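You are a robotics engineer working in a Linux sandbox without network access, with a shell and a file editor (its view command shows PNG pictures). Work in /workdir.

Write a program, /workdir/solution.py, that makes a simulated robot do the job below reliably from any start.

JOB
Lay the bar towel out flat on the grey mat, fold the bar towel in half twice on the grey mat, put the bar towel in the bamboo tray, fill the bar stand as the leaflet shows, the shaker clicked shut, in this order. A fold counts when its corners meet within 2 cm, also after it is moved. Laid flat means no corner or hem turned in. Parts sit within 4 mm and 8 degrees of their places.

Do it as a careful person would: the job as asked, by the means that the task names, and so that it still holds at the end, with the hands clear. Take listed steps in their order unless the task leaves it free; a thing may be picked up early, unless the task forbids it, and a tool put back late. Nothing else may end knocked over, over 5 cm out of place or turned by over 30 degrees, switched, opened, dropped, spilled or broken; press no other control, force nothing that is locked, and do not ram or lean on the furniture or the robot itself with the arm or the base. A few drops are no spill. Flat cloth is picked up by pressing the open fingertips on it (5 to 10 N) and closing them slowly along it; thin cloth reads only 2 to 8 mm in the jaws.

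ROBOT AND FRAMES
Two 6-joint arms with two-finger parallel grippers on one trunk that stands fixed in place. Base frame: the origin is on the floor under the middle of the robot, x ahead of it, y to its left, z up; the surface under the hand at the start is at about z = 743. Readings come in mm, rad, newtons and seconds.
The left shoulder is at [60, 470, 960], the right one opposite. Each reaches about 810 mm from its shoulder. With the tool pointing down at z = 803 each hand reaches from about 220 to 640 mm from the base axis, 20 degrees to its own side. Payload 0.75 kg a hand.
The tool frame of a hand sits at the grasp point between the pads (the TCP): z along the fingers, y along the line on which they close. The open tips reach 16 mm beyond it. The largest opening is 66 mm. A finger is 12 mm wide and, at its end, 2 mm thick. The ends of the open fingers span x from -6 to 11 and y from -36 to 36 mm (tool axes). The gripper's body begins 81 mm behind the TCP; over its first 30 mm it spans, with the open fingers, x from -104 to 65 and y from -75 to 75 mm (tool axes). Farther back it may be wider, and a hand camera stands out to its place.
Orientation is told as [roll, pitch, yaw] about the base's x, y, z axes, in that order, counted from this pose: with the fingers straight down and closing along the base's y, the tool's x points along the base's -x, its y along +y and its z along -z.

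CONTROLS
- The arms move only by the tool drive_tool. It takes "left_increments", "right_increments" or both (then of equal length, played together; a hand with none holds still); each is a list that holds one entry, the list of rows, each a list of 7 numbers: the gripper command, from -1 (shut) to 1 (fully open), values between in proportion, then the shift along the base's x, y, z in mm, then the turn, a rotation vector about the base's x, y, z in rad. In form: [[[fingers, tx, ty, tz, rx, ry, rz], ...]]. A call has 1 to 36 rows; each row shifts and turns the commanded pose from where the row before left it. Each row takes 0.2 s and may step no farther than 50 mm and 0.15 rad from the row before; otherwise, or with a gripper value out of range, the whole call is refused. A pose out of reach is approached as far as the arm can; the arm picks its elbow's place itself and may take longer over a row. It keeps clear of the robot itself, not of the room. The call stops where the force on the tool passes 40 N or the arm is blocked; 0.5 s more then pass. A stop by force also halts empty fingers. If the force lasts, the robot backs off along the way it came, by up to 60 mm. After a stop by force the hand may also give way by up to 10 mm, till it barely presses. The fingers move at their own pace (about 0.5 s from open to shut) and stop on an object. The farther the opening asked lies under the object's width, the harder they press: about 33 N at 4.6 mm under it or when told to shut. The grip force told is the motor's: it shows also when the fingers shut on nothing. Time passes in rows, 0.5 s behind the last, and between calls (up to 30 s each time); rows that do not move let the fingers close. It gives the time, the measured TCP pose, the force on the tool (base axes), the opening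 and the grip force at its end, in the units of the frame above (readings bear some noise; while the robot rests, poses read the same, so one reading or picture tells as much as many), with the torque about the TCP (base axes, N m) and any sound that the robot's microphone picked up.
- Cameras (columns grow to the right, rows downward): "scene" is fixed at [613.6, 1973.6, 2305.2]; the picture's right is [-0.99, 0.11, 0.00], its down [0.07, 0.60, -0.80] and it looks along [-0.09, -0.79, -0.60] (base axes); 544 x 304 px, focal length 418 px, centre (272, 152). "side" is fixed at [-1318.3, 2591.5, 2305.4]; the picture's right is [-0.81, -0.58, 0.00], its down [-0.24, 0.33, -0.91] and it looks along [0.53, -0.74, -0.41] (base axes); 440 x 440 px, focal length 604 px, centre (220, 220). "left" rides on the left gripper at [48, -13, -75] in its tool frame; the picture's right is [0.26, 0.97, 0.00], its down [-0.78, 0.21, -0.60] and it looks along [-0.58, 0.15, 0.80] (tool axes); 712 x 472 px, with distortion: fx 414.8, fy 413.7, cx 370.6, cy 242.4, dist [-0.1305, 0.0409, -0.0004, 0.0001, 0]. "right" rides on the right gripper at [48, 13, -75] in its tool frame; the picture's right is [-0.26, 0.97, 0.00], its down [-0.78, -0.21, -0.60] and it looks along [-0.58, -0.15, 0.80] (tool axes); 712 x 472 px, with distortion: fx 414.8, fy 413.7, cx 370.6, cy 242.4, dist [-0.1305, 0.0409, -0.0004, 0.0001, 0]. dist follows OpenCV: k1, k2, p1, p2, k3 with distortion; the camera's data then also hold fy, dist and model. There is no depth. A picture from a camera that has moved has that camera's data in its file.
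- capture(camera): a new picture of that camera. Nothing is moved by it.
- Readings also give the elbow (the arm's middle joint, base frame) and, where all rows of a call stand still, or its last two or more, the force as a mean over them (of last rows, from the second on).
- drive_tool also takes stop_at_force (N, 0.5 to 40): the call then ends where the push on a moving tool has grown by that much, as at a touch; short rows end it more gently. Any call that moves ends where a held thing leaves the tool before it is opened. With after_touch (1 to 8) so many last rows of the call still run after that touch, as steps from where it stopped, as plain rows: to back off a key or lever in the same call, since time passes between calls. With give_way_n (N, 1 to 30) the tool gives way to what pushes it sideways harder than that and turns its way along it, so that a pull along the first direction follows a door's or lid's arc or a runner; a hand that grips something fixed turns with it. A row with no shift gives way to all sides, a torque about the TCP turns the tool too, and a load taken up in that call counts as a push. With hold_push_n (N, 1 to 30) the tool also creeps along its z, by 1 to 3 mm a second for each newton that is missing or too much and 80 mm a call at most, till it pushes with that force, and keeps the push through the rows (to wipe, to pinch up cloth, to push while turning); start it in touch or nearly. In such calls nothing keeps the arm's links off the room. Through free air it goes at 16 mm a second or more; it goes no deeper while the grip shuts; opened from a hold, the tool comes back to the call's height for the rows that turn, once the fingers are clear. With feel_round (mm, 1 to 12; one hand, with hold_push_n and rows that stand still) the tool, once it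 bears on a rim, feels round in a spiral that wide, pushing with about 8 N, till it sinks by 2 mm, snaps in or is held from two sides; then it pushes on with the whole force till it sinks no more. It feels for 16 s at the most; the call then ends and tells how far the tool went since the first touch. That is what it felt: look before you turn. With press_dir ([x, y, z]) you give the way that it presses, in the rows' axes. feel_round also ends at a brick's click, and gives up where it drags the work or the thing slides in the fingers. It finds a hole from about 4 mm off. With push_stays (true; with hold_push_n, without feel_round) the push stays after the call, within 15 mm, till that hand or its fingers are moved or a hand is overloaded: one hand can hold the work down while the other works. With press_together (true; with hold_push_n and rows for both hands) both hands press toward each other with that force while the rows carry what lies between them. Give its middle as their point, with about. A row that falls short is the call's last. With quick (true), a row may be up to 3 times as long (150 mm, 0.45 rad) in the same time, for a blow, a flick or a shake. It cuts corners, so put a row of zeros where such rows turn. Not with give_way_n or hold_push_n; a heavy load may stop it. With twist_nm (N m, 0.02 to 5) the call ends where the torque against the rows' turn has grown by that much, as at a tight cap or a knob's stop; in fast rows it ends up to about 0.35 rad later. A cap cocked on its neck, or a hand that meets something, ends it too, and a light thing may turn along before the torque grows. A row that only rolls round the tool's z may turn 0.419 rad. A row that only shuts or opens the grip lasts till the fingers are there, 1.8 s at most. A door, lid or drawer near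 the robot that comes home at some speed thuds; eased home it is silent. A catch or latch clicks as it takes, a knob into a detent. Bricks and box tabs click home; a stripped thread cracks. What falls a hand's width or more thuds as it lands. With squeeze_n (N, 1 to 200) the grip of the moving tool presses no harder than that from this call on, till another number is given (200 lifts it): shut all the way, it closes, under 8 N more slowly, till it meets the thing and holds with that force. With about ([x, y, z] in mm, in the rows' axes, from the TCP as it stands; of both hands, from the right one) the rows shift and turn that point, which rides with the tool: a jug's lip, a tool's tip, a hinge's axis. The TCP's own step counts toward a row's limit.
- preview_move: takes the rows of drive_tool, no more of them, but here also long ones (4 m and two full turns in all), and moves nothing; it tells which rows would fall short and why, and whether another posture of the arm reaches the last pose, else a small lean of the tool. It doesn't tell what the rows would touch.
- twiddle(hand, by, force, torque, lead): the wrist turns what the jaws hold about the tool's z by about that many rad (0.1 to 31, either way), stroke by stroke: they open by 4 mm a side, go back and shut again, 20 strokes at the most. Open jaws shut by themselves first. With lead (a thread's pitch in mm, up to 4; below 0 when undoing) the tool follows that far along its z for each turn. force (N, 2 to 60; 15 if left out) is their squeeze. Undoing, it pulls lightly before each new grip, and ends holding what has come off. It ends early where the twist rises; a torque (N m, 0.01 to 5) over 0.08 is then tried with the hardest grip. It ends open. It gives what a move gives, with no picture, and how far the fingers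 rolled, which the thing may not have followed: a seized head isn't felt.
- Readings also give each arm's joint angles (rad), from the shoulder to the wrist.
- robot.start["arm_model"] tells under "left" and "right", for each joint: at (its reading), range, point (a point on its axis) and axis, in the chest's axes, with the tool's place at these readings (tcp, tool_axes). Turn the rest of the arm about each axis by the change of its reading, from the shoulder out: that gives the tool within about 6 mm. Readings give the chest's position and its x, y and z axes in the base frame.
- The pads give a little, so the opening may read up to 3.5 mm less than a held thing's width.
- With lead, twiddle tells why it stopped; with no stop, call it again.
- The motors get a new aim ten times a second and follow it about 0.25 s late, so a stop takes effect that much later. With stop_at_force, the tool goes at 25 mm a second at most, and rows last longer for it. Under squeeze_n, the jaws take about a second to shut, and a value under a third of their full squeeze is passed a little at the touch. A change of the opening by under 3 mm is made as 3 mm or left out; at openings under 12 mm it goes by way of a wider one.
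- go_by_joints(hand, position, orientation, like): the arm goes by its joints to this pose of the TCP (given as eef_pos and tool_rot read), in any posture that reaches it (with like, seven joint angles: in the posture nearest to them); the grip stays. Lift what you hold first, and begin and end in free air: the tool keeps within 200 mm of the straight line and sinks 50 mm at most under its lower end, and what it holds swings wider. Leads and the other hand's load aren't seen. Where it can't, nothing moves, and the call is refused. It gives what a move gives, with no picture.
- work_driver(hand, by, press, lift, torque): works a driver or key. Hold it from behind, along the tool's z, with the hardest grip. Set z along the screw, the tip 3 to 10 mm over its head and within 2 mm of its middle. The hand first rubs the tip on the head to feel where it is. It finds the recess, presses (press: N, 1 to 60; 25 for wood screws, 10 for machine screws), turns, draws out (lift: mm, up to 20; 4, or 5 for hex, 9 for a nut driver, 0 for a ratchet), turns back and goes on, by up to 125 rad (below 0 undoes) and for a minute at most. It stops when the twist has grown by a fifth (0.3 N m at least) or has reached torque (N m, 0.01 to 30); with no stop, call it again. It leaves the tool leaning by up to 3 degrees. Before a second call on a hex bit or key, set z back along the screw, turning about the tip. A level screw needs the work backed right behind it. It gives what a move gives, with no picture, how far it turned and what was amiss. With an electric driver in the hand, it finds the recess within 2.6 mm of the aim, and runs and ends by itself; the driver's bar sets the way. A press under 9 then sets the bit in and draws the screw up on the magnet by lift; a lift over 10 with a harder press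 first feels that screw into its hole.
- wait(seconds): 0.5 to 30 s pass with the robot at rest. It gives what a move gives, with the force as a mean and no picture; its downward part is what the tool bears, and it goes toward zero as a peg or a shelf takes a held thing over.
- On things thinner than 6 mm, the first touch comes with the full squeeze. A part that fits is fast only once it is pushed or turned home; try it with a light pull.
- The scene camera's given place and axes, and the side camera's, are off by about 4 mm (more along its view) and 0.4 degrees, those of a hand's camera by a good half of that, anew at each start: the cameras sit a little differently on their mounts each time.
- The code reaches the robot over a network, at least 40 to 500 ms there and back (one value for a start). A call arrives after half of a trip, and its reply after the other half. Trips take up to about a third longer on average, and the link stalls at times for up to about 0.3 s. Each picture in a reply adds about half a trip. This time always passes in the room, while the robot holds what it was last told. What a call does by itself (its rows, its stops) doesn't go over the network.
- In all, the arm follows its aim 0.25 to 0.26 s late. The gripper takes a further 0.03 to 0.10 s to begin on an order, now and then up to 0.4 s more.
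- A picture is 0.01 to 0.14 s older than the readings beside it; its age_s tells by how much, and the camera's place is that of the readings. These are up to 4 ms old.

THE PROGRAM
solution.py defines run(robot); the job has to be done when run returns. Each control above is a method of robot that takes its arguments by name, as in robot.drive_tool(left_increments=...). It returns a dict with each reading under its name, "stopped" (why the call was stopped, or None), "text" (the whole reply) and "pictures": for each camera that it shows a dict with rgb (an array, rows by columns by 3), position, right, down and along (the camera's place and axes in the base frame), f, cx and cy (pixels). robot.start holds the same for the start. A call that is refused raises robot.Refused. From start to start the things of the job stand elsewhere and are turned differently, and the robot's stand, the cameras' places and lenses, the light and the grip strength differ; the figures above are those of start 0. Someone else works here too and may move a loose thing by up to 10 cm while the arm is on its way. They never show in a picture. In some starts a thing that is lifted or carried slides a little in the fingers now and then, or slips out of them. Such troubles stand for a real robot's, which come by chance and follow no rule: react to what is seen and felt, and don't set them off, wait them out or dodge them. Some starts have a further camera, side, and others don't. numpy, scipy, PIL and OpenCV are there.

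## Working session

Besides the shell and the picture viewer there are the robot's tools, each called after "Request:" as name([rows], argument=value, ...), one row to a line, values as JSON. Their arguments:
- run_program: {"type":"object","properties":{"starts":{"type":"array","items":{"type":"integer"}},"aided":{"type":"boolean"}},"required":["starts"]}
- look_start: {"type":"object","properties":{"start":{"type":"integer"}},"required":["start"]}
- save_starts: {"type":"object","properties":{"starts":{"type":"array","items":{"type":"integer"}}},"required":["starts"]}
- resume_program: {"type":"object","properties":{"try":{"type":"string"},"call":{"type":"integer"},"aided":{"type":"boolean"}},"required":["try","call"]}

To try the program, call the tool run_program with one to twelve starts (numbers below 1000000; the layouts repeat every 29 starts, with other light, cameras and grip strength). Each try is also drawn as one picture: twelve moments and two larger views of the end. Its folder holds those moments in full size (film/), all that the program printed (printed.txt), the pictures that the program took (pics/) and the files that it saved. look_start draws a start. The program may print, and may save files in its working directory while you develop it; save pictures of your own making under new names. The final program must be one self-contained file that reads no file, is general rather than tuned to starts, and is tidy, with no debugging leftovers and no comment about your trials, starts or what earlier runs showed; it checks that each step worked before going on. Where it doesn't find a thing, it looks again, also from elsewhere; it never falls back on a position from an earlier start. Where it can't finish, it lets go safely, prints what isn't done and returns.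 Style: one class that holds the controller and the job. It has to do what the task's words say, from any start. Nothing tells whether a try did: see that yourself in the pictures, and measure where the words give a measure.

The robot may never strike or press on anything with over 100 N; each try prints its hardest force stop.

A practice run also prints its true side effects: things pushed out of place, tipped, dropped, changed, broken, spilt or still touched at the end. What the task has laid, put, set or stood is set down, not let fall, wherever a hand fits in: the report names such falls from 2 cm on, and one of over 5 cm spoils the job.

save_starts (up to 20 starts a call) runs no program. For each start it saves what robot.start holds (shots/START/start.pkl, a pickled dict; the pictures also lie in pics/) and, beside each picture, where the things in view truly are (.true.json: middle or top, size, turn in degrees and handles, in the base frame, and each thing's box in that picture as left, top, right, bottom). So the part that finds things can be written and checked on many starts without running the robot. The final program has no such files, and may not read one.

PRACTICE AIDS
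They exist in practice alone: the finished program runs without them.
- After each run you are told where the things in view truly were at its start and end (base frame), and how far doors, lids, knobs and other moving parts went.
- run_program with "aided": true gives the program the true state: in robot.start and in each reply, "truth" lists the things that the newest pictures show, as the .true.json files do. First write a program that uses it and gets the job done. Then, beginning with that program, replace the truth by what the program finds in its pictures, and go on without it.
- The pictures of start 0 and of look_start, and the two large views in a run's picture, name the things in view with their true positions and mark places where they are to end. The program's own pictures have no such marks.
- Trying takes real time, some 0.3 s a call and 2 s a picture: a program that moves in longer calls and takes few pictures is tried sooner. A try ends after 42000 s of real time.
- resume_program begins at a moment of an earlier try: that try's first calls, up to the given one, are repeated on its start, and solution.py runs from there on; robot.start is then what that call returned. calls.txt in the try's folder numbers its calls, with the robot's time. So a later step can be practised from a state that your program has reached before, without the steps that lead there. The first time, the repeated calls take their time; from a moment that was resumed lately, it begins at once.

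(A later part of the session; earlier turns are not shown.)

```bash
cd /workdir && cat src/10_arm.py
```

```text
class Bartender:
    """Controls the two arms and does the job."""

    def __init__(self, robot):
        self.robot = robot
        self.now = robot.start
        self.arm = {hand: self.read_arm(robot.start, hand) for hand in HANDS}
        self.error = {hand: np.zeros(len(ARM_ERROR)) for hand in HANDS}
        self.slack = {hand: np.zeros(6) for hand in HANDS}
        self.opening = {hand: FULL_OPENING for hand in HANDS}
        self.mount = {hand: self.read_mount(robot.start, hand) for hand in HANDS}
        self.finger_shadow = {}
        self.mat = None
        self.mat_yaw = 0.0
        self.dice = np.random.default_rng(0)
        self.inset = {}
        self.last_grips = []
        self.parts = {}
        self.tray = None
        self.stand = None
        self.seated = []
        self.held = None
        self.clicks = 0
        #INIT

    # ------------------------------------------------------------------ kinematics

    @staticmethod
    def read_arm(start, hand):
        model = start["arm_model"][hand]
        chest = np.array(start["chest position"])
        return {"at": np.array(model["at"])[JOINTS], "range": np.array(model["range"])[JOINTS],
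                "points": np.array(model["point"])[JOINTS] + chest, "axes": unit(np.array(model["axis"])[JOINTS]),
                "tcp": np.array(model["tcp"]) + chest,
                "tool": Rotation.from_matrix(np.array(model["tool_axes"]).T).as_matrix()}

    @staticmethod
    def read_pose(reply, hand):
        rotation = Rotation.from_euler("xyz", reply[hand + "_tool_rot"]).as_matrix() @ FINGERS_DOWN
        return np.array(reply[hand + "_eef_pos"], float), rotation

    def read_mount(self, start, hand):
        picture = start["pictures"][hand]
        position, rotation = self.read_pose(start, hand)
        axes = Rotation.from_matrix(np.c_[picture["right"], picture["down"], picture["along"]]).as_matrix()
        return rotation.T @ (picture["position"] - position), rotation.T @ axes

    def chain(self, hand, joints):
        """The arm as its motors tell it: TCP, tool rotation, and a point and the axis of each joint."""
        arm = self.arm[hand]
        steps = turn(arm["axes"] * (joints - arm["at"])[:, None])
        rotation, shift = np.eye(3), np.zeros(3)
        points, axes = np.empty((6, 3)), np.empty((6, 3))
        for i, step in enumerate(steps):
            points[i] = rotation @ arm["points"][i] + shift
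            axes[i] = rotation @ arm["axes"][i]
            rotation = rotation @ step
            shift = points[i] - rotation @ arm["points"][i]
        return rotation @ arm["tcp"] + shift, rotation @ arm["tool"], points, axes

    def weight_torque(self, hand, joints):
        _, rotation, points, axes = self.chain(hand, joints)
        centres = np.array([points[1:3].mean(0), points[[2, 4]].mean(0), points[4] + rotation @ [10, 0, 80]])
        borne = np.array([0.8, 0.7, 0.8]) * (np.arange(6)[:, None] <= [1, 2, 5])
        lever = borne @ centres - borne.sum(1)[:, None] * points
        return 9.81e-3 * (lever[:, 0] * axes[:, 1] - lever[:, 1] * axes[:, 0])

    def invert(self, hand, pose, joints):
        """Refine joint angles at which the chain nearly takes a pose."""
        for _ in range(2):
            position, rotation, points, axes = self.chain(hand, joints)
            miss = np.r_[(pose[0] - position) / 300, turn_vector(pose[1] @ rotation.T)]
            jacobian = np.c_[np.cross(axes, position - points) / 300, axes]
            joints = joints + np.linalg.solve(jacobian @ jacobian.T + 2e-3 * np.eye(6), jacobian @ miss)
        return joints

    def joints(self, hand):
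        return self.invert(hand, self.read_pose(self.now, hand), np.array(self.now[hand + "_joint angles"])[JOINTS])

    def true_pose(self, hand, joints, error=None, torque=None):
        error = self.error[hand] if error is None else error
        torque = self.weight_torque(hand, joints) if torque is None else torque
        position, rotation, _, _ = self.chain(hand, joints + error[:6] + error[6:12] * torque)
        return position + error[12:], rotation

    def pose(self, hand):
        return self.true_pose(hand, self.joints(hand))

    def tip(self, hand):
        position, rotation = self.pose(hand)
        return position + rotation @ TIP

    def shoulder(self, hand):
        return self.arm[hand]["points"][1]

    def outward(self, hand, point):
        """Heading from a hand's shoulder to a point."""
        return bearing(np.asarray(point)[:2] - self.shoulder(hand)[:2])

    def posture(self, hand, pose, near=None):
        """Closed-form joint angles with the elbow up, and the forearm rolled least or nearest to given angles."""
        arm = self.arm[hand]
        shoulder, elbow, wrist = arm["points"][[1, 2, 4]]
        upper, lower = norm(elbow - shoulder), norm(wrist - elbow)

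        def arm_angles(span):
            length = norm(span)
            lift = np.arccos((upper ** 2 + length ** 2 - lower ** 2) / (2 * upper * length))
            bend = np.arccos((length ** 2 - upper ** 2 - lower ** 2) / (2 * upper * lower))
            return np.array([arm["axes"][0, 2] * bearing(span), np.arccos(span[2] / length) - lift, bend])

        span = pose[0] - norm(arm["tcp"] - wrist) * pose[1][:, 2] - shoulder
        if not 130 < norm(span) < upper + lower - (7 if near is None else 2):
            return None
        joints = np.r_[arm["at"][:3] + arm_angles(span) - arm_angles(wrist - shoulder), 0, 0, 0]
        _, rotation, _, axes = self.chain(hand, joints)
        frame = np.c_[axes[3], axes[4], np.cross(axes[3], axes[4])]
        m = frame.T @ pose[1] @ rotation.T @ frame
        roll, pitch, spin = np.arctan2(m[1, 0], -m[2, 0]), np.arccos(min(m[0, 0], 1)), np.arctan2(m[0, 1], m[0, 2])
        if abs(wrap(roll - (0 if near is None else near[3]))) > np.pi / 2:
            roll, pitch, spin = wrap(roll + np.pi), -pitch, wrap(spin + np.pi)
        joints[3:] = roll, pitch, spin * np.sign(axes[3] @ axes[5])
        return joints

    def reach(self, hand, pose, near=None):
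        """Joint readings at which the hand truly takes a pose, or None if it cannot with ease."""
        error = self.error[hand]
        joints = self.posture(hand, (pose[0] - error[12:], pose[1]), near)
        low, high = (self.arm[hand]["range"] + [0.1, -0.1]).T
        if joints is None or (joints < low).any() or (joints > high).any():
            return None
        exact = self.invert(hand, (pose[0] - error[12:], pose[1]), joints)
        return exact - error[:6] - error[6:12] * self.weight_torque(hand, exact)

    def aloft(self, hand, point, rotation=None):
        """A pose at a point in the air, tipped outward no more than it takes to get there."""
        point = np.asarray(point, float)
        outward = self.outward(hand, point)
        for tilt in np.arange(0.0, 1.3, 0.05):
            tipped = turn(tilt * compass(outward - np.pi / 2)) @ (attitude(outward) if rotation is None else rotation)
            if self.reach(hand, (point + 8 * unit(point - self.shoulder(hand)), tipped)) is not None:
                break
        return point, tipped

    # ------------------------------------------------------------------ motion

    def gap(self, hand):
        return self.now[hand + "_finger_gap"]

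    def force(self, hand):
        return np.array(self.now.get(hand + "_mean force", self.now[hand + "_contact_force"]))

    def drive(self, steps, openings=None, **options):
        """Send rows of (shift, turn) for one or both hands. Tells why they were stopped, if they were."""
        rows, before = {}, {hand: self.joints(hand) for hand in steps}
        for hand, step in steps.items():
            wanted = np.broadcast_to((openings or {}).get(hand, self.opening[hand]), len(step))
            rows[hand] = np.c_[np.clip(wanted / FULL_OPENING * 2 - 1, -1, 1), step]
            self.opening[hand] = float(wanted[-1])
        for first in range(0, max(map(len, rows.values())), 36):
            batch = {hand + "_increments": [row[first:first + 36].tolist()] for hand, row in rows.items()}
            self.now = self.robot.drive_tool(**batch, **options)
            self.clicks += any(sound in str(self.now.get("heard")) for sound in ("snap", "click"))
            if self.now["stopped"]:
                break
        for hand, joints in before.items():
            moved = self.joints(hand) - joints
            self.slack[hand] = np.where(np.abs(moved) > 0.008, np.sign(moved), self.slack[hand])
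        return self.now["stopped"]

    def aim_of(self, hand, joints, slack):
        """The commanded pose that holds the joints there, against their friction and the arm's weight."""
        torque = self.weight_torque(hand, joints)
        return self.chain(hand, joints + slack * (JOINT_PLAY + LOAD_PLAY * np.abs(torque)) - JOINT_GIVE * torque)[:2]

    def follow(self, tracks, openings=None, **options):
        """Lead the joints through equally long lists of angles, taking up their play on the way."""
        steps, slack = {}, dict(self.slack)
        for hand, track in tracks.items():
            last = self.joints(hand)
            aims = [self.aim_of(hand, last, slack[hand])]
            for joints in track:
                slack[hand] = np.clip(slack[hand] + (joints - last) * 4 / JOINT_PLAY, -1, 1)
                aims.append(self.aim_of(hand, joints, slack[hand]))
                last = joints
            steps[hand] = increments(aims)
        sizes = [np.maximum(norm(step[:, :3]) / 49, norm(step[:, 3:]) / 0.147) for step in steps.values()]
        pieces = np.max(sizes, axis=0).astype(int) + 1
        stopped = self.drive({hand: np.repeat(step / pieces[:, None], pieces, axis=0) for hand, step in steps.items()},
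                             {hand: np.repeat(row, pieces) for hand, row in (openings or {}).items()}, **options)
        self.slack = slack
        return stopped

    def glide(self, paths, step=35.0, **options):
        """Move hands in straight lines through equally long lists of poses, by about step each row."""
        last = {hand: self.pose(hand) for hand in paths}
        tracks = {hand: [self.joints(hand)] for hand in paths}
        for poses in zip(*paths.values()):
            legs = {hand: (pose[0] - last[hand][0], turn_vector(pose[1] @ last[hand][1].T))
                    for hand, pose in zip(paths, poses)}
            count = int(max(max(norm(shift) / step, norm(spin) / max(0.13, step / 330)) for shift, spin in legs.values())) + 1
            for hand, (shift, spin) in legs.items():
                for part in np.arange(1, count + 1) / count:
                    pose = last[hand][0] + part * shift, turn(part * spin) @ last[hand][1]
                    joints = self.reach(hand, pose, tracks[hand][-1])
                    if joints is None and part < 1:
                        nearer = pose[0] + 12 * unit(self.shoulder(hand) - pose[0])
                        joints = self.reach(hand, (nearer, pose[1]), tracks[hand][-1])
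                    if joints is None:
                        raise Trouble(f"the {hand} hand cannot reach {np.round(pose[0])}")
                    tracks[hand].append(joints)
            last = dict(zip(paths, poses))
        return self.follow({hand: track[1:] for hand, track in tracks.items()}, **options)

    def swing(self, goals, **options):
        """Move hands through free air by evenly turning their joints."""
        ends, count = {}, 1
        for hand, pose in goals.items():
            ends[hand] = self.reach(hand, pose)
            if ends[hand] is None:
                raise Trouble(f"the {hand} hand cannot reach {np.round(pose[0])}")
            count = max(count, int(np.abs(ends[hand] - self.joints(hand)).max() / 0.14) + 1,
                        int(norm(pose[0] - self.pose(hand)[0]) / 40) + 1)
        return self.follow({hand: np.linspace(self.joints(hand), end, count + 1)[1:] for hand, end in ends.items()},
                           **options)

    def settle(self, goals, within=1.5, tries=3):
        """Correct what the soft joints left undone."""
        for _ in range(tries):
            off = {hand: [pose] for hand, pose in goals.items() if norm(self.pose(hand)[0] - pose[0]) > within}
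            if not off:
                return
            self.glide(off)

    def shift(self, hands, offset, **options):
        poses = {hand: self.pose(hand) for hand in hands}
        return self.glide({hand: [(pose[0] + offset, pose[1])] for hand, pose in poses.items()}, **options)

    def set_fingers(self, hands, opening, rows):
        for _ in range(2):
            ramps = {hand: np.linspace(self.gap(hand), opening, rows + 1)[1:] for hand in hands}
            if not self.drive({hand: np.zeros((rows, 6)) for hand in hands}, ramps):
                return

    def pause(self, seconds):
        self.now = self.robot.wait(seconds=seconds)
```

```bash
cd /workdir && cat src/40_towel.py
```

```text
    # ------------------------------------------------------------------ handling cloth

    def ground(self, point):
        """Height of cloth that lies at a place."""
        if (np.abs((point - self.tray[0]) @ self.tray[1])[:2] < TRAY_HALF).all():
            return TRAY_Z + 4
        return CLOTH_Z if (np.abs(point - self.mat)[:2] < MAT_HALF + 10).all() else TABLE_Z + 1

    def first_clear(self, hand, choices, rises, opening=FULL_OPENING):
        """The first of several lists of poses that is in reach, also some way up and down, and has room."""
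        best, most, shape = None, -np.inf, np.r_[hand_shape(opening), TIP + np.outer(np.linspace(-0.5, 0.5, 15), [0, opening, 0])]
        for poses in choices:
            if all(self.reach(hand, raised(pose, rise)) is not None for pose in poses for rise in rises):
                room = min(self.room(placed(pose, shape)) for pose in poses)
                if room > 12:
                    return poses
                if room > most + 1:
                    best, most = poses, room
        if most < 0:
            raise Trouble(f"the {hand} hand cannot get at the towel")
        return best

    def touch_pose(self, hand, point, heading):
        """Both fingertips level at a point, closing across heading or nearly so."""
        choices = sorted((2 * abs(skew) + 0.7 * abs(lean) + 1.5 * back, heading + skew + np.pi * back, lean)
                         for skew in np.linspace(-0.6, 0.6, 7) for lean in np.linspace(-0.5, 0.7, 25) for back in (0, 1))
        return self.first_clear(hand, ([(point - attitude(way, lean) @ lowest_tip(lean), attitude(way, lean))]
                                       for _, way, lean in choices), (-10, 70))[0]

    def facing(self, hand, tip, roll=0.0):
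        """A pose that faces the other hand with the fingertips at a point, tipped as far as need be."""
        axis = unit([-SIDE[hand], -np.clip((tip[2] - CLOTH_Z - 20) / 40, 0, 2), 0])
        rotations = [turn(tilt * axis) @ turn([0, -roll, 0]) @ attitude(-SIDE[hand] * np.pi / 2, 0.1)
                     for tilt in sorted(np.arange(-0.4, 1.5, 0.05), key=abs)]
        return self.first_clear(hand, [[(tip - rotation @ TIP, rotation)] for rotation in rotations], (-5, 12))[0]

    def pair(self, middle, half, roll=0.0):
        return {hand: self.facing(hand, middle + [0, SIDE[hand] * half, 0], roll) for hand in HANDS}

    def span(self):
        return norm(self.tip("left") - self.tip("right"))

    def check_hold(self, hands):
        if self.now["stopped"]:
            self.set_fingers(hands, 0, 1)
        for hand in hands:
            if self.gap(hand) < CLOTH_GAP:
                raise Trouble(f"the towel is not in the {hand} hand")

    def come_down(self, goals, opening):
        """Bring the fingertips from above to just over the cloth."""
        self.opening.update({hand: opening for hand in goals})
        self.swing({hand: raised(pose, 70) for hand, pose in goals.items()})
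        for rise in (14, 4):
            self.glide({hand: [raised(pose, rise)] for hand, pose in goals.items()}, 30)

    def rise(self, hands, height):
        count = int(height / 20) + 1
        self.drive(dict.fromkeys(hands, np.tile([0, 0, height / count, 0, 0, 0], (count, 1))))

    def close_on_cloth(self, steps, openings):
        """Press the fingertips down, close them slowly along the cloth and lift it a little."""
        if self.drive(steps, dict.fromkeys(steps, openings), **pressing(PINCH_FORCE)):
            self.set_fingers(steps, 0, 3)
        self.rise(steps, 30)
        self.say('pinch', {h: self.gap(h) for h in steps})  #DBG

    def pinch(self, goals, opening=PLEAT):
        """Gather a pleat of the uppermost layer."""
        self.come_down(goals, opening)
        ramp = np.r_[[opening] * 4, np.arange(opening - 10, 2, -10), 0, 0]
        self.close_on_cloth(dict.fromkeys(goals, np.zeros((len(ramp), 6))), ramp)

    def take_edge(self, hand, point, along, inward, thickness, opening):
        """Grip cloth by an edge: one finger holds it down at a point, while the other closes in and scrapes it up.

        Tells whether the hand has it.
        """
        openings = slow_closing(opening)
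        path = self.first_clear(hand, (
            [edge_pose(point, inward, attitude(bearing(along), lean), thickness, width) for width in openings]
            for lean in sorted(np.linspace(-0.5, 0.9, 29), key=abs)), (-10, 70), opening - 10)
        self.come_down({hand: path[0]}, opening)
        self.close_on_cloth({hand: increments(path)}, openings[1:])
        if self.gap(hand) > CLOTH_GAP:
            return True
        self.let_go([hand])
        return False

    def carry(self, stations, step=30.0):
        """Lead the hands that hold the towel through a list of poses by hand."""
        stopped = self.glide({hand: [poses[hand] for poses in stations] for hand in stations[0]}, step)
        self.check_hold(stations[0])
        if stopped:
            raise Trouble("the hands were stopped while they carried the towel")

    def tauten(self, middle, half):
        """Lift the towel to a place and part the hands, but not against taut cloth. Tells half of their distance."""
        self.carry([self.pair(middle, min(self.span() / 2, half) - 12)])
        stopped = self.glide({hand: [pose] for hand, pose in self.pair(middle, half).items()}, stop_at_force=18)
        self.check_hold(HANDS)
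        self.say('taut', self.span(), 2 * half, bool(stopped), self.force('left'), self.force('right'))  #DBG
        return min(half, self.span() / 2 + (0 if stopped else 4))

    def let_go(self, hands):
        """Open the fingers, but wide only once they have left the cloth."""
        self.set_fingers(hands, 20, 2)
        rows = np.tile([0, 0, 14, 0, 0, 0], (5, 1))
        self.drive(dict.fromkeys(hands, rows), dict.fromkeys(hands, [20, 20, 24, 45, FULL_OPENING]))

    def leave_towel(self):
        """Lower the towel onto the table if a hand still has it, let go, and bring both hands to rest."""
        holding = [hand for hand in HANDS if self.opening[hand] == 0 and self.gap(hand) >= CLOTH_GAP]
        self.last_grips = [self.tip(hand) for hand in HANDS]
        for hand in sorted(HANDS, key=lambda hand: hand in holding):
            if hand in holding[-1:]:
                if self.tip(hand)[2] > CLOTH_Z + 130:
                    self.trail(hand)
                self.shift([hand], min(0, TRAY_RIM_Z + 15 - self.tip(hand)[2]) * UP)
            self.let_go([hand])
            self.swing({hand: self.resting_pose(hand)})

    # ------------------------------------------------------------------ spreading the towel

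    def take_corner(self, hand, corner):
        """Take a flat corner by the edge of its long hem, which leaves no pleat."""
        self.inset[hand] = HEM_INSET
        for _ in range(3):
            corner = self.inspect_corner(hand, corner["point"])
            self.say('take', hand, round(corner['score'], 2))  #DBG
            if corner["score"] < FLAT_CORNER - 0.1:
                break
            point = corner["point"] + HEM_INSET * corner["long"] + HEM_BITE * corner["short"]
            if self.take_edge(hand, point, corner["long"], corner["short"], 2.0, HEM_BITE + 11):
                return
        raise Trouble(f"the {hand} hand does not get hold of a corner")

    def take_side(self, hand, towel, corner, axis, inset, bite, thickness, opening):
        """Take the lying towel by a side that runs along one of its axes, at some distance from a corner (two signs)."""
        sides = -towel["axes"].T[:2] * np.array(corner)[:, None]
        along, inward = sides[axis], sides[1 - axis]
        for _ in range(3):
            edge = self.find_edge(hand, towel["middle"] - towel["size"] / 2 @ sides, along, inward, inset)
            if self.take_edge(hand, edge + bite * inward, along, inward, thickness, opening):
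                return
        raise Trouble(f"the {hand} hand does not get hold of the towel")

    def take_any_corner(self, view):
        """Pick the towel up with the right hand where its outline looks most like a corner, but not the last one."""
        def merit(corner):
            tried = any(norm(corner["point"] - place) < 80 for place in self.last_grips)
            return corner["score"] + norm(corner["point"] - view["middle"]) / 400 - 0.5 * tried + self.dice.uniform(0, 0.1)

        self.swing({"left": self.resting_pose("left")})
        middle = {"point": view["middle"], "inward": -compass(self.outward("right", view["middle"])), "score": 1}
        for corner in sorted(view["corners"], key=merit, reverse=True) + [middle]:
            point = corner["point"] + (32 if corner["score"] > FLAT_CORNER else 42) * corner["inward"]
            try:
                pose = self.touch_pose("right", at_height(point, self.ground(point)), bearing(corner["inward"]))
            except Trouble:
                continue
            self.say('any corner', corner.get('score'))  #DBG
            self.pinch({"right": pose}, FULL_OPENING)
            return self.check_hold(["right"])
        raise Trouble("the towel is out of reach")

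    def trail(self, hand, twist=0.0):
        """Let the towel hang from one hand, then draw it over the mat so that its far end lies stretched out."""
        x, first = self.towel_place()[0] - 35, -SIDE[hand] * 125
        last = 110 if hand == "left" else -335
        position = self.pose(hand)[0]
        rotation = attitude(SIDE[hand] * (twist - np.pi / 2))
        self.swing({hand: self.aloft(hand, [min(position[0], 540), position[1], 1130], rotation)})
        for point, step in (([x, first, 1200], 45), ([x, first + 0.72 * (last - first), 880], 30), ([x, last, 845], 25)):
            self.glide({hand: [self.aloft(hand, place, rotation) for place in np.linspace(self.pose(hand)[0], point, 4)[1:]]}, step)

    def hold_diagonal(self):
        """Trail the towel by a corner, and take the corner at its far end with the left hand.

        Tells whether the long hem of that corner runs away from the robot (1) or toward it (-1).
        """
        self.take_any_corner(self.find_towel())
        for twist, least in ((0.1, 80), (1.3, 80), (0.7, 75), (2.0, 55)):
            self.trail("right", twist)
            self.check_hold(["right"])
            held = self.tip("right")
            view = self.see_towel(self.look_at("left", at_height(held + [0, 310, 0], CLOTH_Z), -1.4))
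            end = max(view["corners"], key=lambda c: c["point"][1] + 25 * c["score"], default={"point": held})
            self.say('end len', norm(end["point"] - held), 'score', end.get('score'), 'long' in end and self.open_length(view, end)); self.tw()  #DBG
            if norm(end["point"] - held) < 1.5 * norm(TOWEL_HALF):
                break
            if end["score"] > FLAT_CORNER - 0.1 and self.open_length(view, end) >= least:
                self.take_corner("left", end)
                return 1 if np.cross(end["long"], end["short"])[2] < 0 else -1
            self.swing({"left": self.resting_pose("left")})
        raise Trouble("the trailing towel does not end in an open corner")

    def hold_long_hem(self, way):
        """Lay the towel down doubled along its diagonal; the right hand then changes over to the upper flap's corner."""
        place = np.array([400, min(self.mat[1] - 40, -50), CLOTH_Z])
        half = self.tauten(place + 310 * UP, 186)
        wipes = ((70, 240), (-50, 120), (-130, 110), (-140, 280), (-140, 230), (20, 70), (120, 32))
        self.carry([self.pair(place + [-way * x, 0, z], half) for x, z in wipes])
        self.let_go(["right"])
        held = at_height(self.tip("left"), CLOTH_Z)
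        view = self.see_towel(self.look_at("right", held + [way * 150, -270, 0], 1.3, 400))

        def merit(corner):
            hem = held - corner["point"]
            stripes = self.stripe_direction(view, corner["point"] + 0.55 * hem + 25 * corner["short"], 35)
            covered = abs(stripes @ corner["long"]) < 0.85
            return corner["score"] + unit(hem) @ corner["long"] / 2 - abs(norm(hem) - 2 * TOWEL_HALF[1] + 25) / 50 - 2 * covered

        self.say('flap', way, np.array([merit(c) for c in view["corners"]])); self.tw(); self.mark('W')  #DBG
        if max(map(merit, view["corners"]), default=0) <= 0:
            raise Trouble("the corner of the towel's upper flap is hidden")
        self.take_corner("right", max(view["corners"], key=merit))

    def towel_place(self):
        """Where the flat towel's middle belongs: on the mat, toward where the arms reach best and away from the bar."""
        best = [414, min([-25] + [foot[1] - 280 for foot in self.parts.values()])]
        return at_height(np.clip(best, self.mat[:2] - 18, self.mat[:2] + 14), CLOTH_Z)

    def lay_out(self):
        """Let the towel hang from a long hem and draw it onto the mat, toward the robot."""
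        left, right = (self.inset[hand] for hand in HANDS)
        place = self.towel_place() + [0, (right - left) / 2, 0]
        half = self.tauten(place + [40, 0, 320], TOWEL_HALF[1] - (left + right) / 2 - 1)
        far = min(195, 615 - place[0])
        stations = ((far, 305, 0, 0), (far - 10, 265, 0, 0), (55, 160, 1, 0.1), (-45, 77, 3, 0.2), (-108, 30, 4, 0.15), (-136, 8, 4, 0.1))
        self.carry([self.pair(place + [x, 0, z], half + stretch, roll) for x, z, stretch, roll in stations], 22)
        self.say('down', self.span(), self.tip('left') - place, self.tip('right') - place, self.force('left'), self.force('right'))  #DBG
        self.let_go(HANDS)

    def take_hem(self, towel, hems):
        """Take the laid towel by the long hem whose corners lie better, past whatever is turned in at its ends."""
        def merit(way):
            lack = max(2 * TOWEL_HALF[1] - norm(hems[way]["left"]["point"] - hems[way]["right"]["point"]), 10)
            return sum(np.clip(corner["score"], 0.2, 0.72) for corner in hems[way].values()) - lack / 100

        way = max((1, -1), key=merit)
        for hand in HANDS:
            self.inset[hand] = HEM_INSET + (36 if hems[way][hand]["score"] < FLAT_CORNER - 0.1 else 0)
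            self.say('hem', way, hand, self.inset[hand])  #DBG
            self.take_side(hand, towel, (way, SIDE[hand]), 1, self.inset[hand], HEM_BITE, 2.0, HEM_BITE + 11)

    def spread_towel(self):
        """Lay the towel out flat on the mat, however it lies now. Tells how it lies then."""
        lays = 0
        for attempt in range(SPREAD_TRIES + 1):
            towel = self.survey_mat()
            hems = self.inspect_hems(towel) if towel and len(towel["points"]) > 2.4 * TOWEL_HALF.prod() else None
            if hems and self.lies_flat(towel, hems, min(12 + attempt, 17)):
                self.mark('flat')  #DBG
                return towel
            if attempt == SPREAD_TRIES:
                break
            lays = lays + 1 if hems and lays < 5 else 0
            try:
                if lays:
                    self.take_hem(towel, hems)
                else:
                    self.hold_long_hem(self.hold_diagonal())
                self.lay_out()
                self.mark('laid')  #DBG
            except Trouble as trouble:
                self.say('Trouble:', trouble)  #DBG
                lays += 2
                self.leave_towel()
        raise Trouble("the towel does not lie flat")

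    # ------------------------------------------------------------------ folding

    def fold_lengthwise(self, towel):
        """Lift the flat towel by both ends of its middle line, so that its halves fall together, and lay it down.

        The right hand keeps its hold.
        """
        along, left, right = towel["axes"][:, 1], TOWEL_HALF[1] - 18, 27 - TOWEL_HALF[1]
        self.pinch({"left": self.touch_pose("left", towel["middle"] + left * along, bearing(-along)),
                    "right": slanted(towel["middle"] + right * along + 3 * UP, 0.65, np.pi / 2)})
        place = at_height([max(self.mat[0] - 38, 405), self.towel_place()[1]], CLOTH_Z)
        self.carry([{"left": self.facing("left", place + [x, left, z]), "right": slanted(place + [x, right, z + 3], 0.65, np.pi / 2)}
                    for x, z in ((0, 170), (60, 135), (-10, 60), (-70, 20), (-100, 6))], 20)
        self.let_go(["left"])
        self.mark('f1'); self.look('right'); self.tw()  #DBG

    def slant(self, hand, tip, roll, spin=0.0, lean=0.0, yaw=0.0):
        """A slanted pose, with the fingers swung farther away from the shoulder if it takes that."""
        return self.first_clear(hand, ([slanted(tip, roll - SIDE[hand] * more, spin, lean + ahead, yaw)]
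                                       for more in np.arange(0.0, 1.5, 0.05) for ahead in (0.0, 0.1, 0.2)), (-8, 10))[0]

    def slide_to_middle(self):
        """Raise the strip's right end; while the left hand holds its back, the right one slides down to its middle."""
        low, yaw = at_height(self.tip("right"), MAT_Z), 0.3
        along = compass(yaw + np.pi / 2)
        self.carry([{"right": slanted(low + rise, 0.65, np.pi / 2, 0, part * yaw)}
                    for rise, part in (([15, 3, 46], 0.3), ([84, 20, 96], 1))], 15)
        high = self.tip("right")
        beside, away = (self.slant("left", high + y * along + z * UP, -1.0, np.pi / 2, 0, yaw) for y, z in ((29, 2), (70, 55)))
        self.opening["left"] = 48
        self.swing({"left": away})
        self.glide({"left": [beside]}, 12)
        self.settle({"left": beside}, 2.5, 1)
        self.set_fingers(["left"], 0, 5)
        self.check_hold(["left"])
        self.look('right'); self.say('beside', self.gap('left'), self.tip('left') - high); self.tw()  #DBG
        self.set_fingers(["right"], 36, 2)
        self.glide({"right": [slanted(high - 6 * along + [3, 0, -60], 0.9, np.pi / 2, 0, yaw)]}, 10)
        self.look('right'); self.say('slid', self.tip('right') - high); self.tw()  #DBG
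        self.set_fingers(["right"], 0, 5)
        self.set_fingers(["left"], 30, 2)
        self.glide({"left": [away]}, 20)
        self.carry([{"right": slanted(low + place, 0.8, spin)} for place, spin in (([72, 2, 24], 0.9), ([66, -3, 8], 0.7))], 15)

    def square_grip(self):
        """Let the strip's end rest on the lower finger, turn the right hand square to it and grip again."""
        tip = at_height(self.tip("right"), MAT_Z + 7)
        parts, openings = np.r_[0, 0, 0, np.linspace(0, 1, 7), [1] * 7], np.r_[8, 16, 24, [30] * 7, 24, 18, 12, 6, 0, 0, 0]
        track = [self.joints("right")]
        for part, opening in zip(parts, openings):
            track.append(self.reach("right", slanted(tip, 0.8, 0.7 * (1 - part), STRIP_LEAN * part, 0, opening), track[-1]))
            if track[-1] is None:
                raise Trouble("the right hand cannot turn at the towel's end")
        self.follow({"right": track[1:]}, openings={"right": openings})
        self.check_hold(["right"])

    def lead_edge(self, stations, lean=0.0, yaw=0.0, step=20.0):
        self.carry([{"right": self.slant("right", tip, roll, 0, lean, yaw)} for tip, roll in stations], step)

    def fold_across(self):
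        """Draw the strip by its right end well into that hand's reach, and turn the end over onto the other."""
        tip = self.tip("right")
        corner, axes = self.survey_strip(tip + [0, 60, 0], 280)
        across, along, _ = (corner - tip) @ axes
        bite = 2 * TOWEL_HALF[1] - along
        self.say('held', across, bite, self.gap('right')); self.look('right'); self.tw()  #DBG
        start = at_height([tip[0] + 15, self.mat[1] - MAT_HALF[1] + 33 - TOWEL_HALF[1] + bite], CLOTH_Z + 45)
        self.lead_edge([(at_height(tip - [0, 15, 0], start[2]), 0.7), (start, 0.7)], STRIP_LEAN)
        corner, axes = self.survey_strip(start + [0, along - 150, 0], 150)
        end = corner - axes @ [across, bite, 0]
        self.say('left end', end - self.mat, bearing(axes[:, 0])); self.tw()  #DBG
        arc = ((0.12, 90), (0.35, 120), (0.6, 110), (0.85, 65), (0.97, 30), (1, 16))
        self.lead_edge([(at_height(start + part * (end - start), CLOTH_Z + z), 0.55 - 1.1 * part) for part, z in arc],
                       STRIP_LEAN, bearing(axes[:, 0]))
        self.say('flipped', self.tip('right') - end, self.gap('right')); self.look('right'); self.tw()  #DBG
        self.set_fingers(["right"], 18, 2)
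        self.glide({"right": [self.slant("right", end + [0, y, z], -0.5, 0, STRIP_LEAN)
                              for y, z in ((15, 24), (35, 45), (35, 90))]}, 12)
        self.mark('f2')  #DBG
        return self.check_fold(self.survey_mat(), TOWEL_HALF - [2, 3])

    def draw_into_tray(self, towel):
        """Take the folded towel by its back and draw it over the rim, so low that its layers stay together."""
        self.swing({"left": self.resting_pose("left")})
        self.find_tray()
        self.take_side("right", towel, (-1, -1), 0, STRIP_MIDDLE, BACK_BITE, BACK_THICK, BACK_BITE + 19)
        self.tw()  #DBG
        tips = placed(self.tray, np.array([[0, 90, 38], [0, -50, 24], [0, -70, 9]]))
        self.lead_edge([(tip, BACK_ROLL) for tip in (at_height(self.tip("right") - [0, 10, 0], tips[0, 2]), *tips)],
                       0, bearing(self.tray[1][:, 0]), 15)
        self.drive({"right": np.tile([0, -3, 1, 0, 0, 0], (4, 1))}, {"right": [12, 20, 28, 36]})
        self.rise(["right"], 60)
        self.mark('tray')  #DBG
        self.find_tray()
        towel = self.check_fold(self.survey_tray(), TOWEL_HALF - [2, 3])
        if (np.abs((towel["points"] - self.tray[0]) @ self.tray[1])[:, :2] > TRAY_HALF + 4).any():
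            raise Trouble("the towel lies on the tray's rim")

    def put_towel_away(self):
        """Spread the towel, fold it twice and put it in the tray; if a step fails, begin anew."""
        for _ in range(TOWEL_TRIES):
            try:
                self.fold_lengthwise(self.spread_towel())
                self.slide_to_middle()
                self.square_grip()
                return self.draw_into_tray(self.fold_across())
            except Trouble as trouble:
                self.say('Trouble (towel):', trouble)  #DBG
                reason = trouble
                self.leave_towel()
        raise reason
```

```bash
cd /workdir && cat src/30_cloth_vision.py
```

```text
    # ------------------------------------------------------------------ seeing the towel

    def look_at(self, hand, target, heading, distance=450.0):
        """A picture of a place, as steeply from above as the arm allows, between its open fingers."""
        for lean in np.arange(-0.1, 0.95, 0.1):
            pose = self.viewing_pose(hand, target, attitude(heading, lean), distance)
            if self.reach(hand, pose) is not None:
                break
        self.opening[hand] = FULL_OPENING
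        self.swing({hand: pose})
        return self.look(hand)

    def see_towel(self, view):
        """Add to a view what it shows of the towel on the table: its patch of the chart and its outline's corners."""
        seen = view["seen"] = chart(view, ~self.finger_shadow[view["hand"]], CLOTH_Z) > 0.99
        view["tint"] = np.minimum(chart(view, magenta(view["rgb"]), CLOTH_Z), 0.5)
        least = np.interp(chart(view, view["rgb"][..., 1], CLOTH_Z), [140, 210], [0.33, 0.2])
        purple = grow(grow((view["tint"] > least) & seen, -1), 1)
        towel = view["towel"] = ndimage.binary_fill_holes(largest_patch(grow(grow(purple, 9), -9)))
        view.update(middle=None, corners=[])
        if towel.sum() > 1500:
            view["middle"] = chart_points(np.argwhere(towel), CLOTH_Z).mean(0)
            view["outline"] = outline(towel, CLOTH_Z)
            view["free"] = on_chart(grow(seen, -4), view["outline"]) > 0.5
            view["corners"] = list(self.outline_corners(view))
        return view

    @staticmethod
    def outline_corners(view):
        """The towel's own corners, lying flat, score high: square, straight, with a stripe along one side."""
        points = view["outline"]
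        ahead, behind = np.roll(points, -22, 0) - points, np.roll(points, 22, 0) - points
        angles = (bearing(behind.T) - bearing(ahead.T)) % (2 * np.pi)
        sharpest = (angles < 2.4) & (angles == ndimage.minimum_filter1d(angles, 31, mode="wrap"))
        for i in np.flatnonzero(sharpest & ndimage.minimum_filter1d(view["free"], 41, mode="wrap")):
            lines = [fit_line(points[(i + way * np.arange(5, 35)) % len(points)]) for way in (1, -1)]
            middles, sides, scatter = map(np.array, zip(*lines))
            point = meet(middles, sides)[0]
            point = point if norm(point - points[i]) < 6 else points[i]
            steps = np.arange(4.0, 38.0)[:, None]
            patch = on_chart(view["tint"], point + steps[:, None] * sides[0] + steps * sides[1])
            likeness, long, margin = max(
                (correlation(turned, -np.exp(-((steps.T - margin - off) / 4.5) ** 2) + 0 * steps), long, margin)
                for long, turned in enumerate((patch, patch.T)) for margin in STRIPE_MARGINS for off in (-1, 0, 1))
            yield {"point": point, "inward": turn(angles[i] / 2 * UP) @ unit(ahead[i]), "long": sides[long],
                   "short": sides[1 - long], "margin": margin,
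                   "like": likeness, "cos": sides[0] @ sides[1], "scatter": scatter,  #DBG
                   "score": likeness - abs(sides[0] @ sides[1]) / 2 - scatter.max() / 6}

    @staticmethod
    def open_length(view, corner):
        """How far from a corner, along its hems, the stripes show that the towel lies flat and uncovered."""
        for length in range(40, 100, 5):
            depth = np.arange(5.0, length - 5)
            points = corner["point"] + np.outer(depth, corner["short"]) + np.outer(length - depth, corner["long"])
            off = (depth - corner["margin"] + 25 + np.arange(-3, 4)[:, None] * length / 80) % STRIPE_PITCH - 25
            if max(correlation(on_chart(view["tint"], points), -np.exp(-(row / 4.5) ** 2)) for row in off) < 0.6:
                break
        return length

    @staticmethod
    def stripe_direction(view, around, radius):
        """The way that the towel's stripes mostly run near a point."""
        cells = np.argwhere(grow(view["towel"], -5))
        cells = tuple(cells[norm(chart_points(cells, around[2]) - around) < radius].T)
        slope = [ndimage.gaussian_filter(view["tint"], 2, order)[cells] for order in ((1, 0), (0, 1))]
        return compass(np.angle(((slope[0] + 1j * slope[1]) ** 2).sum()) / 2 + np.pi / 2)

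    def find_towel(self):
        """A view that has the towel in its middle, wherever on the table it lies."""
        for x, y, heading in ((-30, -120, 1.3), (160, -360, 0.1), (0, 100, 1.3), (-40, -400, -0.3), (220, -100, 0.7),
                              (200, -560, -0.3)):
            view = self.see_towel(self.look_at("right", self.mat + [x, y, 0], heading))
            if view["middle"] is not None:
                beside = view["middle"][1] < self.mat[1] - 270
                heading = self.outward("right", view["middle"]) if beside else 1.3
                view = self.see_towel(self.look_at("right", view["middle"], heading))
            if view["middle"] is not None:
                return view
        raise Trouble("the towel is not to be seen")

    def measure_towel(self, views):
        """How the towel lies, from two views from opposite sides: its rectangle, and how far each corner falls short."""
        one, other = views
        covered = (one["towel"] | ~one["seen"]) & (other["towel"] | ~other["seen"]) & (one["towel"] | other["towel"])
        if covered.sum() < 3000:
            return None
        points = chart_points(np.argwhere(covered), CLOTH_Z)
        middle, axes, size = rectangle(points)
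        blunt = size.sum() / 2 - ((points - middle) @ axes @ [[1, 1, -1, -1], [1, -1, 1, -1], [0, 0, 0, 0]]).max(0)
        self.say('RECT', size.round(), blunt.max().round()); self.tw()  #DBG
        return {"points": points, "middle": middle, "axes": axes, "size": size, "blunt": blunt}

    @staticmethod
    def check_fold(towel, size, within=10):
        """Pass on a folded towel whose outline leaves no room for corners that lie apart."""
        if towel is None or (np.abs(towel["size"] - size) > within).any() or towel["blunt"].max() > 20:
            raise Trouble("the corners of the folded towel do not meet")
        return towel

    def inspect_corner(self, hand, place):
        """Look closely at the corner of the towel's outline that lies near a place."""
        corners = self.see_towel(self.look_at(hand, place - [0, SIDE[hand] * 10, 0], -SIDE[hand] * 1.2, 260))["corners"]
        return max((corner for corner in corners if norm(corner["point"] - place) < 70),
                   key=lambda corner: 30 * corner["score"] - norm(corner["point"] - place),
                   default={"point": place, "score": -1.0})

    def inspect_hems(self, towel):
        """The corners of the laid towel's near (-1) and far (1) hem, by hand."""
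        points = towel["points"]
        return {way: {hand: self.inspect_corner(hand, points[(points @ towel["axes"] @ [way, SIDE[hand], 0]).argmax()])
                      for hand in HANDS} for way in (-1, 1)}

    def lies_flat(self, towel, hems, within):
        """Whether the hems and all four corners lie where those of the whole towel belong, square on the mat."""
        points = np.array([corner["point"] for hem in hems.values() for corner in hem.values()])
        offsets = np.abs((points - points.mean(0)) @ towel["axes"])[:, :2] - TOWEL_HALF
        flaws = np.r_[offsets.ravel(), (towel["size"] - 2 * TOWEL_HALF) * [1.5, 1], 0.6 * towel["blunt"]]
        self.say('flat?', [round(100 * c['score']) for h in hems.values() for c in h.values()], np.abs(offsets).max().round())  #DBG
        return np.abs(flaws).max() < within and (np.abs(points - self.mat)[:, :2] < MAT_HALF).all()

    def find_edge(self, hand, corner, along, inward, inset):
        """The point on a straight side of the towel at some distance from a corner of its outline, from a close look."""
        view = self.see_towel(self.look_at(hand, corner + inset / 2 * along, -SIDE[hand] * 1.25, 280))
        if view["middle"] is not None:
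            points = on_level(view, project(view, view["outline"][view["free"]]), CLOTH_Z + 1) - corner
            run, depth = (points[norm(points) < 150] @ np.c_[along, inward]).T
            end = run[depth < 70].min(initial=np.inf)
            side = depth[(np.abs(run - end - max(inset, 24)) < 12) & (depth < 70)]
            if len(side) > 5:
                return corner + (end + inset) * along + np.median(side) * inward
        raise Trouble("the towel's edge is not where it should be")

    def survey_mat(self):
        """Look at the mat from both sides. Tells how the towel lies."""
        goals = {}
        for hand in HANDS:
            for back in range(0, 160, 8):
                goals[hand] = self.mat + [-75, SIDE[hand] * (320 + back), 370 - back / 3], attitude(-SIDE[hand] * np.pi / 2)
                if self.reach(hand, goals[hand]) is not None:
                    break
        self.opening = dict.fromkeys(HANDS, FULL_OPENING)
        self.swing(goals)
        return self.measure_towel([self.see_towel(self.look(hand)) for hand in HANDS])

    def survey_strip(self, begin, length):
        """Look at the strip's left part, which begins near a point. Tells the pose of its far left corner."""
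        view = self.see_towel(self.look_at("left", at_height(begin + [0, length / 2, 0], CLOTH_Z), -1.45, 220 + 0.6 * length))
        view["towel"][:, :int(begin[1] - CHART_ORIGIN[1])] = False
        self.swing({"left": self.resting_pose("left")})
        strip = self.check_fold(self.measure_towel([view, view]), [TOWEL_HALF[0] - 2, length], [12, 45])
        return strip["middle"] + strip["axes"][:, :2] @ strip["size"] / 2, strip["axes"]

    def see_tray(self, view):
        """The best match in a view for the tray's rim, a thin bright line on wood: its strength, middle and yaw."""
        light = cv2.GaussianBlur(np.log(chart(view, view["rgb"][..., 1], TRAY_RIM_Z) + 15), (0, 0), 1.2)
        wood = (view["rgb"][..., 0] > 1.2 * view["rgb"][..., 2]) & ~self.finger_shadow[view["hand"]]
        layers = np.dstack([light, chart(view, wood, TRAY_RIM_Z)])[::2, ::2]
        half = np.round((TRAY_HALF + 3) / 2).astype(int)
        matches = []
        for degrees in np.arange(-90, 90, 1.5):
            warp = cv2.getRotationMatrix2D((175, 125), -degrees, 1) + [[0, 0, 25], [0, 0, 75]]
            light, wood = np.moveaxis(cv2.warpAffine(layers, warp, (400, 400)), 2, 0)
            sides = []
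            for axis in (0, 1):
                ridge = light - np.maximum(np.roll(light, 3, axis), np.roll(light, -3, axis))
                line = ndimage.uniform_filter1d(np.clip(ridge / 0.1, 0, 1) * wood, 2 * half[1 - axis] - 12, 1 - axis)
                sides += [np.roll(line, way * half[axis], axis) for way in (1, -1)]
            match = np.sort(sides, axis=0)[:3].mean(0)
            row, column = np.unravel_index(match.argmax(), match.shape)
            cell = 2 * cv2.invertAffineTransform(warp) @ [column, row, 1]
            matches.append((match.max(), chart_points(cell[None, ::-1], TRAY_Z)[0], np.radians(degrees)))
        return max(matches, key=lambda match: match[0])

    def find_tray(self):
        """Note the pose of the tray's floor, with y along its long sides."""
        for x, y, heading in ((-60, -400, -0.5), (-60, -400, 0.6), (60, -420, 0.0), (-40, -520, -0.3), (0, -280, 0.6)):
            view = self.look_at("right", self.mat + [x, y, 0], heading, 480)
            strength, middle, yaw = self.see_tray(view)
            self.say('tray', strength, middle, yaw)  #DBG
            if strength > 0.3:
                self.tray = middle, turn(yaw * UP)
                return
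        raise Trouble("the bamboo tray is not to be seen")

    def survey_tray(self):
        return self.measure_towel([self.see_towel(self.look_at("right", self.tray[0], heading, 330)) for heading in (-1.5, 1.5)])
```

```bash
cd /workdir && cat dev/rig.py; sed -n 1,60p dev/ex.py; cat tools/lg.py; cat tools/pp.py
```

```text
import os
os.environ['OMP_NUM_THREADS']='1'; os.environ['OPENBLAS_NUM_THREADS']='1'
import sys,pickle,time,traceback,re,glob
from job import *
cv2.setNumThreads(1)
np.set_printoptions(precision=1,suppress=True,linewidth=220)
def mine(b,p): return (np.array(p,float)-b.truth['grey mat']['top'])@turn(-b.mat_yaw*UP)+b.mat
class Tap:
    def __init__(s,robot,rig): s._r=robot; s._g=rig; s.start=robot.start; s.Refused=robot.Refused
    def __getattr__(s,n):
        def f(**k):
            t=time.time(); o=getattr(s._r,n)(**k); g=s._g; g.n+=1
            if n!='capture': pickle.dump((g.n,n,k,{a:b for a,b in o.items() if a not in('truth','pictures','text')}),open('calls.pkl','ab'))
            if o.get('truth'): g.truth.update({x['name']:x for x in o['truth']})
            if n!='capture' and 'time' in o:
                hs=[h for h in HANDS if h+'_increments' in k]
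                snd=[l for l in o['text'].split('\n') if re.search('sound|heard|click|thud|short|felt|feel',l)]
                print(g.n,n,{a:b for a,b in k.items() if 'incr' not in a},'t',o['time'],'real',round(time.time()-t),*[(h[0],len(k[h+'_increments'][0]),o[h+'_eef_pos'],o[h+'_contact_force'],o[h+'_finger_gap']) for h in hs],o['stopped'] or '',snd or '',file=g.calls,flush=True)
            return o
        return f
class Rig(Bartender):
    def __init__(s,robot,state=None):
        s.n=0; s.truth={x['name']:x for x in robot.start.get('truth',[])}
        s.out=open('out.txt','w'); s.calls=open('moves.txt','w'); os.makedirs('v',exist_ok=True)
        s.start_no=int(re.search(r'start(\d+)',os.getcwd()).group(1))
        if state:
            s.__dict__.update(pickle.load(open(state,'rb'))); s.robot=Tap(robot,s); s.now=robot.start if 'left_eef_pos' in robot.start else s.now
        else: super().__init__(Tap(robot,s))
        pickle.dump((s.n,'start',{},{a:b for a,b in s.now.items() if a not in('truth','pictures','text')}),open('calls.pkl','wb'))
    def say(s,*a): print(f'[{s.n}]',*[np.round(x,2) if isinstance(x,float) else x for x in a],file=s.out,flush=True)
    def state(s): return {k:v for k,v in s.__dict__.items() if k not in('robot','out','calls')}
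    def mark(s,name):
        pickle.dump(s.state(),open(f'state_{s.n}_{name}.pkl','wb')); s.say('MARK',name,'t',s.now.get('time'))
    def look(s,hand):
        v=super().look(hand); w={k:x for k,x in v.items() if k!='rgb'}; w['png']=cv2.imencode('.jpg',v['rgb'][...,::-1],[1,97,cv2.IMWRITE_JPEG_SAMPLING_FACTOR,cv2.IMWRITE_JPEG_SAMPLING_FACTOR_444])[1]; w['truth']=dict(s.truth)
        pickle.dump(w,open(f'v/{s.n:04d}_{hand}.pkl','wb')); v['n']=s.n; return v
    def corners(s): return mine(s,s.truth['bar towel']['own_corners'])
    def tw(s):
        t=s.truth.get('bar towel')
        if t: s.say('   TRUE',np.round(s.corners()-s.mat).astype(int).tolist(),t['lies_open'],t['top_z'],{k:v for k,v in t.items() if k not in('name','centre','corners','own_corners','lies_open','top_z','box')} or '')
def loadv(f):
    v=pickle.load(open(f,'rb')); v['rgb']=cv2.imdecode(v['png'],1)[...,::-1].copy(); v['file']=f; v['n']=int(os.path.basename(f)[:4]); return v
class Off(Bartender):
    def __init__(s,f):
        if os.path.isdir(f): f=sorted(glob.glob(f+'/state_*.pkl'),key=os.path.getmtime)[-1]
        s.__dict__.update(pickle.load(open(f,'rb')))
    def say(s,*a): print(*a)
    def tw(s): pass
    def mark(s,n): pass
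def _tr(s,name): return [t for n,t in s.truth.items() if n.endswith(name)][0]
def _foot(s,name):
    t=_tr(s,name); return mine(s,t['centre'])-PROFILES[name][-1,0]/2*UP
def _off(s,name,foot):
    try: return foot-_foot(s,name)
    except Exception: return ''
for c in (Rig,Off): c.tr=_tr; c.foot=_foot; c.off=_off
def calls(d):
    f=open(d+'/calls.pkl','rb'); o=[]
    while True:
        try: o.append(pickle.load(f))
        except EOFError: return o
from rig import *
def go(main,state=None):
    def run(robot):
        b=Rig(robot,state(robot) if callable(state) else state)
        try: main(b)
        except Exception: b.say(traceback.format_exc()[-700:])
        b.mark('end')
    return run
def st(run,name):
    def f(robot):
        s=int(re.search(r'start(\d+)',os.getcwd()).group(1))
        return sorted(glob.glob(f'/workdir/runs/{run}_start{s}/state_*_{name}.pkl'))[-1]
    return f
def overview(b,hands=HANDS):
    g={}
    for h in hands:
        R=attitude(-SIDE[h]*1.57,0.0)
        p=b.mat+[-70,SIDE[h]*310,340]
        while b.reach(h,(p,R)) is None: p=p+[0,SIDE[h]*8,-3]
        g[h]=(p,R)
    b.opening={h:66 for h in HANDS}
    b.swing(g)
    vs=[b.see_towel(b.look(h)) for h in hands]; b.tw(); return vs
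def tc(b): return b.corners()
def down(b,h,p,heading=None):
    heading=b.outward(h,p) if heading is None else heading
    q,R=b.touch_pose(h,at_height(p,744),heading)
    b.swing({h:(q+60*UP,R)}); b.glide({h:[(q+4*UP,R)]},25)
def hold(b,h,p,n=14):
    b.opening[h]=40; down(b,h,p); b.drive({h:np.zeros((4,6))},hold_push_n=n,press_dir=[0,0,-1],push_stays=True)
def wipe(b,h,p,q,n=2,w=0):
    b.opening[h]=w; down(b,h,p); b.drive({h:np.zeros((3,6))},hold_push_n=n,press_dir=[0,0,-1])
    e,R=b.touch_pose(h,at_height(q,b.tip(h)[2]),b.outward(h,q))
    b.glide({h:[(e,R)]},15,hold_push_n=n,press_dir=[0,0,-1]); b.say('wiped',b.tip(h)-q,b.force(h)); b.shift([h],50*UP)
def spread(b,hands,w,n=4):
    ramp=np.r_[[0]*4,np.arange(8,w,8),w,w]
    b.drive({h:np.zeros((len(ramp),6)) for h in hands},{h:ramp for h in hands},hold_push_n=n,press_dir=[0,0,-1])
def closeups(b,idx):
    cs=tc(b)
    for h,i in idx: b.look_at(h,cs[i],b.outward(h,cs[i]),200)
def runno(): return int(re.search(r'runs/(\d+)',os.getcwd()).group(1))
def sv(b,n):
    views,pts=b.survey_mat(); m,a,s=rectangle(pts); b.say('RECT',n,m-b.mat,bearing(a[:,0]),s,len(pts)); b.mark(n); return views,m,a,s
def peek(b,h,target,heading,d=300):
    v=b.look_at(h,target,heading,d); b.tw(); return v
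def edge_pinch(b,h,edge,inward,bite=36,w=50,roll=0.05,push=8,layers=2):
    side=np.sign(inward[1]); heading=bearing(inward)-side*np.pi/2
    point=at_height(edge+(bite-w/2)*inward,744.5)
    p,R=b.touch_pose(h,point,heading); T=turn(roll*np.cross(inward,UP))
    b.come_down({h:(point+T@(p-point),T@R)},w)
    ramp=np.r_[[w]*4,np.arange(w-8,2,-8),0,0]
    rows=np.outer(-np.diff(ramp,prepend=w)/2,np.r_[inward,0,0,0])
    if b.drive({h:rows},{h:ramp},hold_push_n=push,press_dir=[0,0,-1]): b.say('resend'); b.set_fingers([h],0,3)
    b.say('edge',b.gap(h),b.tip(h)-edge)
def tipped(b,h,tip,rot):
    axis=np.cross(compass(b.outward(h,tip)),UP)*[1,0.0,1]
    for t in np.arange(0,1.2,0.04):
        R=turn(t*unit(axis))@rot; p=tip-R@TIP
        if b.reach(h,(p+10*UP,R)) is not None and b.reach(h,(p,R)) is not None: return p,R
def flip(b,m,a,end=148):
# lg.py RUN start [from] [to]: compact log
import sys,re
for s in sys.argv[2].split(','):
  print('==',s); o=[]
  for l in open(f'/workdir/runs/{sys.argv[1]}_start{s}/out.txt'):
    l=re.sub(r'np\.float\d+','',l.rstrip()); m=re.match(r'\[(\d+)\] +(.*)',l)
    if not m:
        if 'Trouble:' in l or 'Error' in l: o.append('\n'+l)
        continue
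    n,t=int(m[1]),m[2]
    if n<int((sys.argv+[0,0])[3] or 66) or n>int((sys.argv+[0,0])[4] or 9999) or t.startswith(('down','Traceback','tray ')): continue
    t=re.sub(r'(\d\.\d\d)\d+',r'\1',t); t=re.sub(r"[{}'():]",'',t); t=re.sub(r'\.(?!\d)|\.0\b','',t)
    if t.startswith('TRUE'): t='T '+t[5:].replace('], [','|').replace(', ',' ').strip('[').replace(']]',';')
    if t.startswith('MARK'): t='*'+t.split()[1]
    if t.startswith('taut'): t=' '.join(t.split()[:4])
    t=re.sub(r' +',' ',t).strip()
    if o and o[-1]==' '+t: continue
    o.append(' '+t if t.startswith(('T ','pinch','flat?')) else f'\n{n} {t}' if not t.startswith(('*','take','taut','hem')) else f' {n}:{t}')
  print(''.join(o).strip())
# pp.py cols width run_startS:n[,n..] ...
import sys; sys.path[:0]=['/workdir/dev','/workdir/tools']
from rig import *; from mont import mont
ims=[];L=[]
for a in sys.argv[3:]:
    r,ns=a.split(':'); r=r.replace('_','_start')
    for n in ns.split(','):
        for f in glob.glob(f'/workdir/runs/{r}/v/{int(n):04d}*'):
            ims.append(loadv(f)['rgb'][::-1,::-1,::-1].copy()); L.append(f.split('start')[1][:-4])
mont(ims,'/workdir/view/a.jpg',int(sys.argv[1]),int(sys.argv[2]),L)
```

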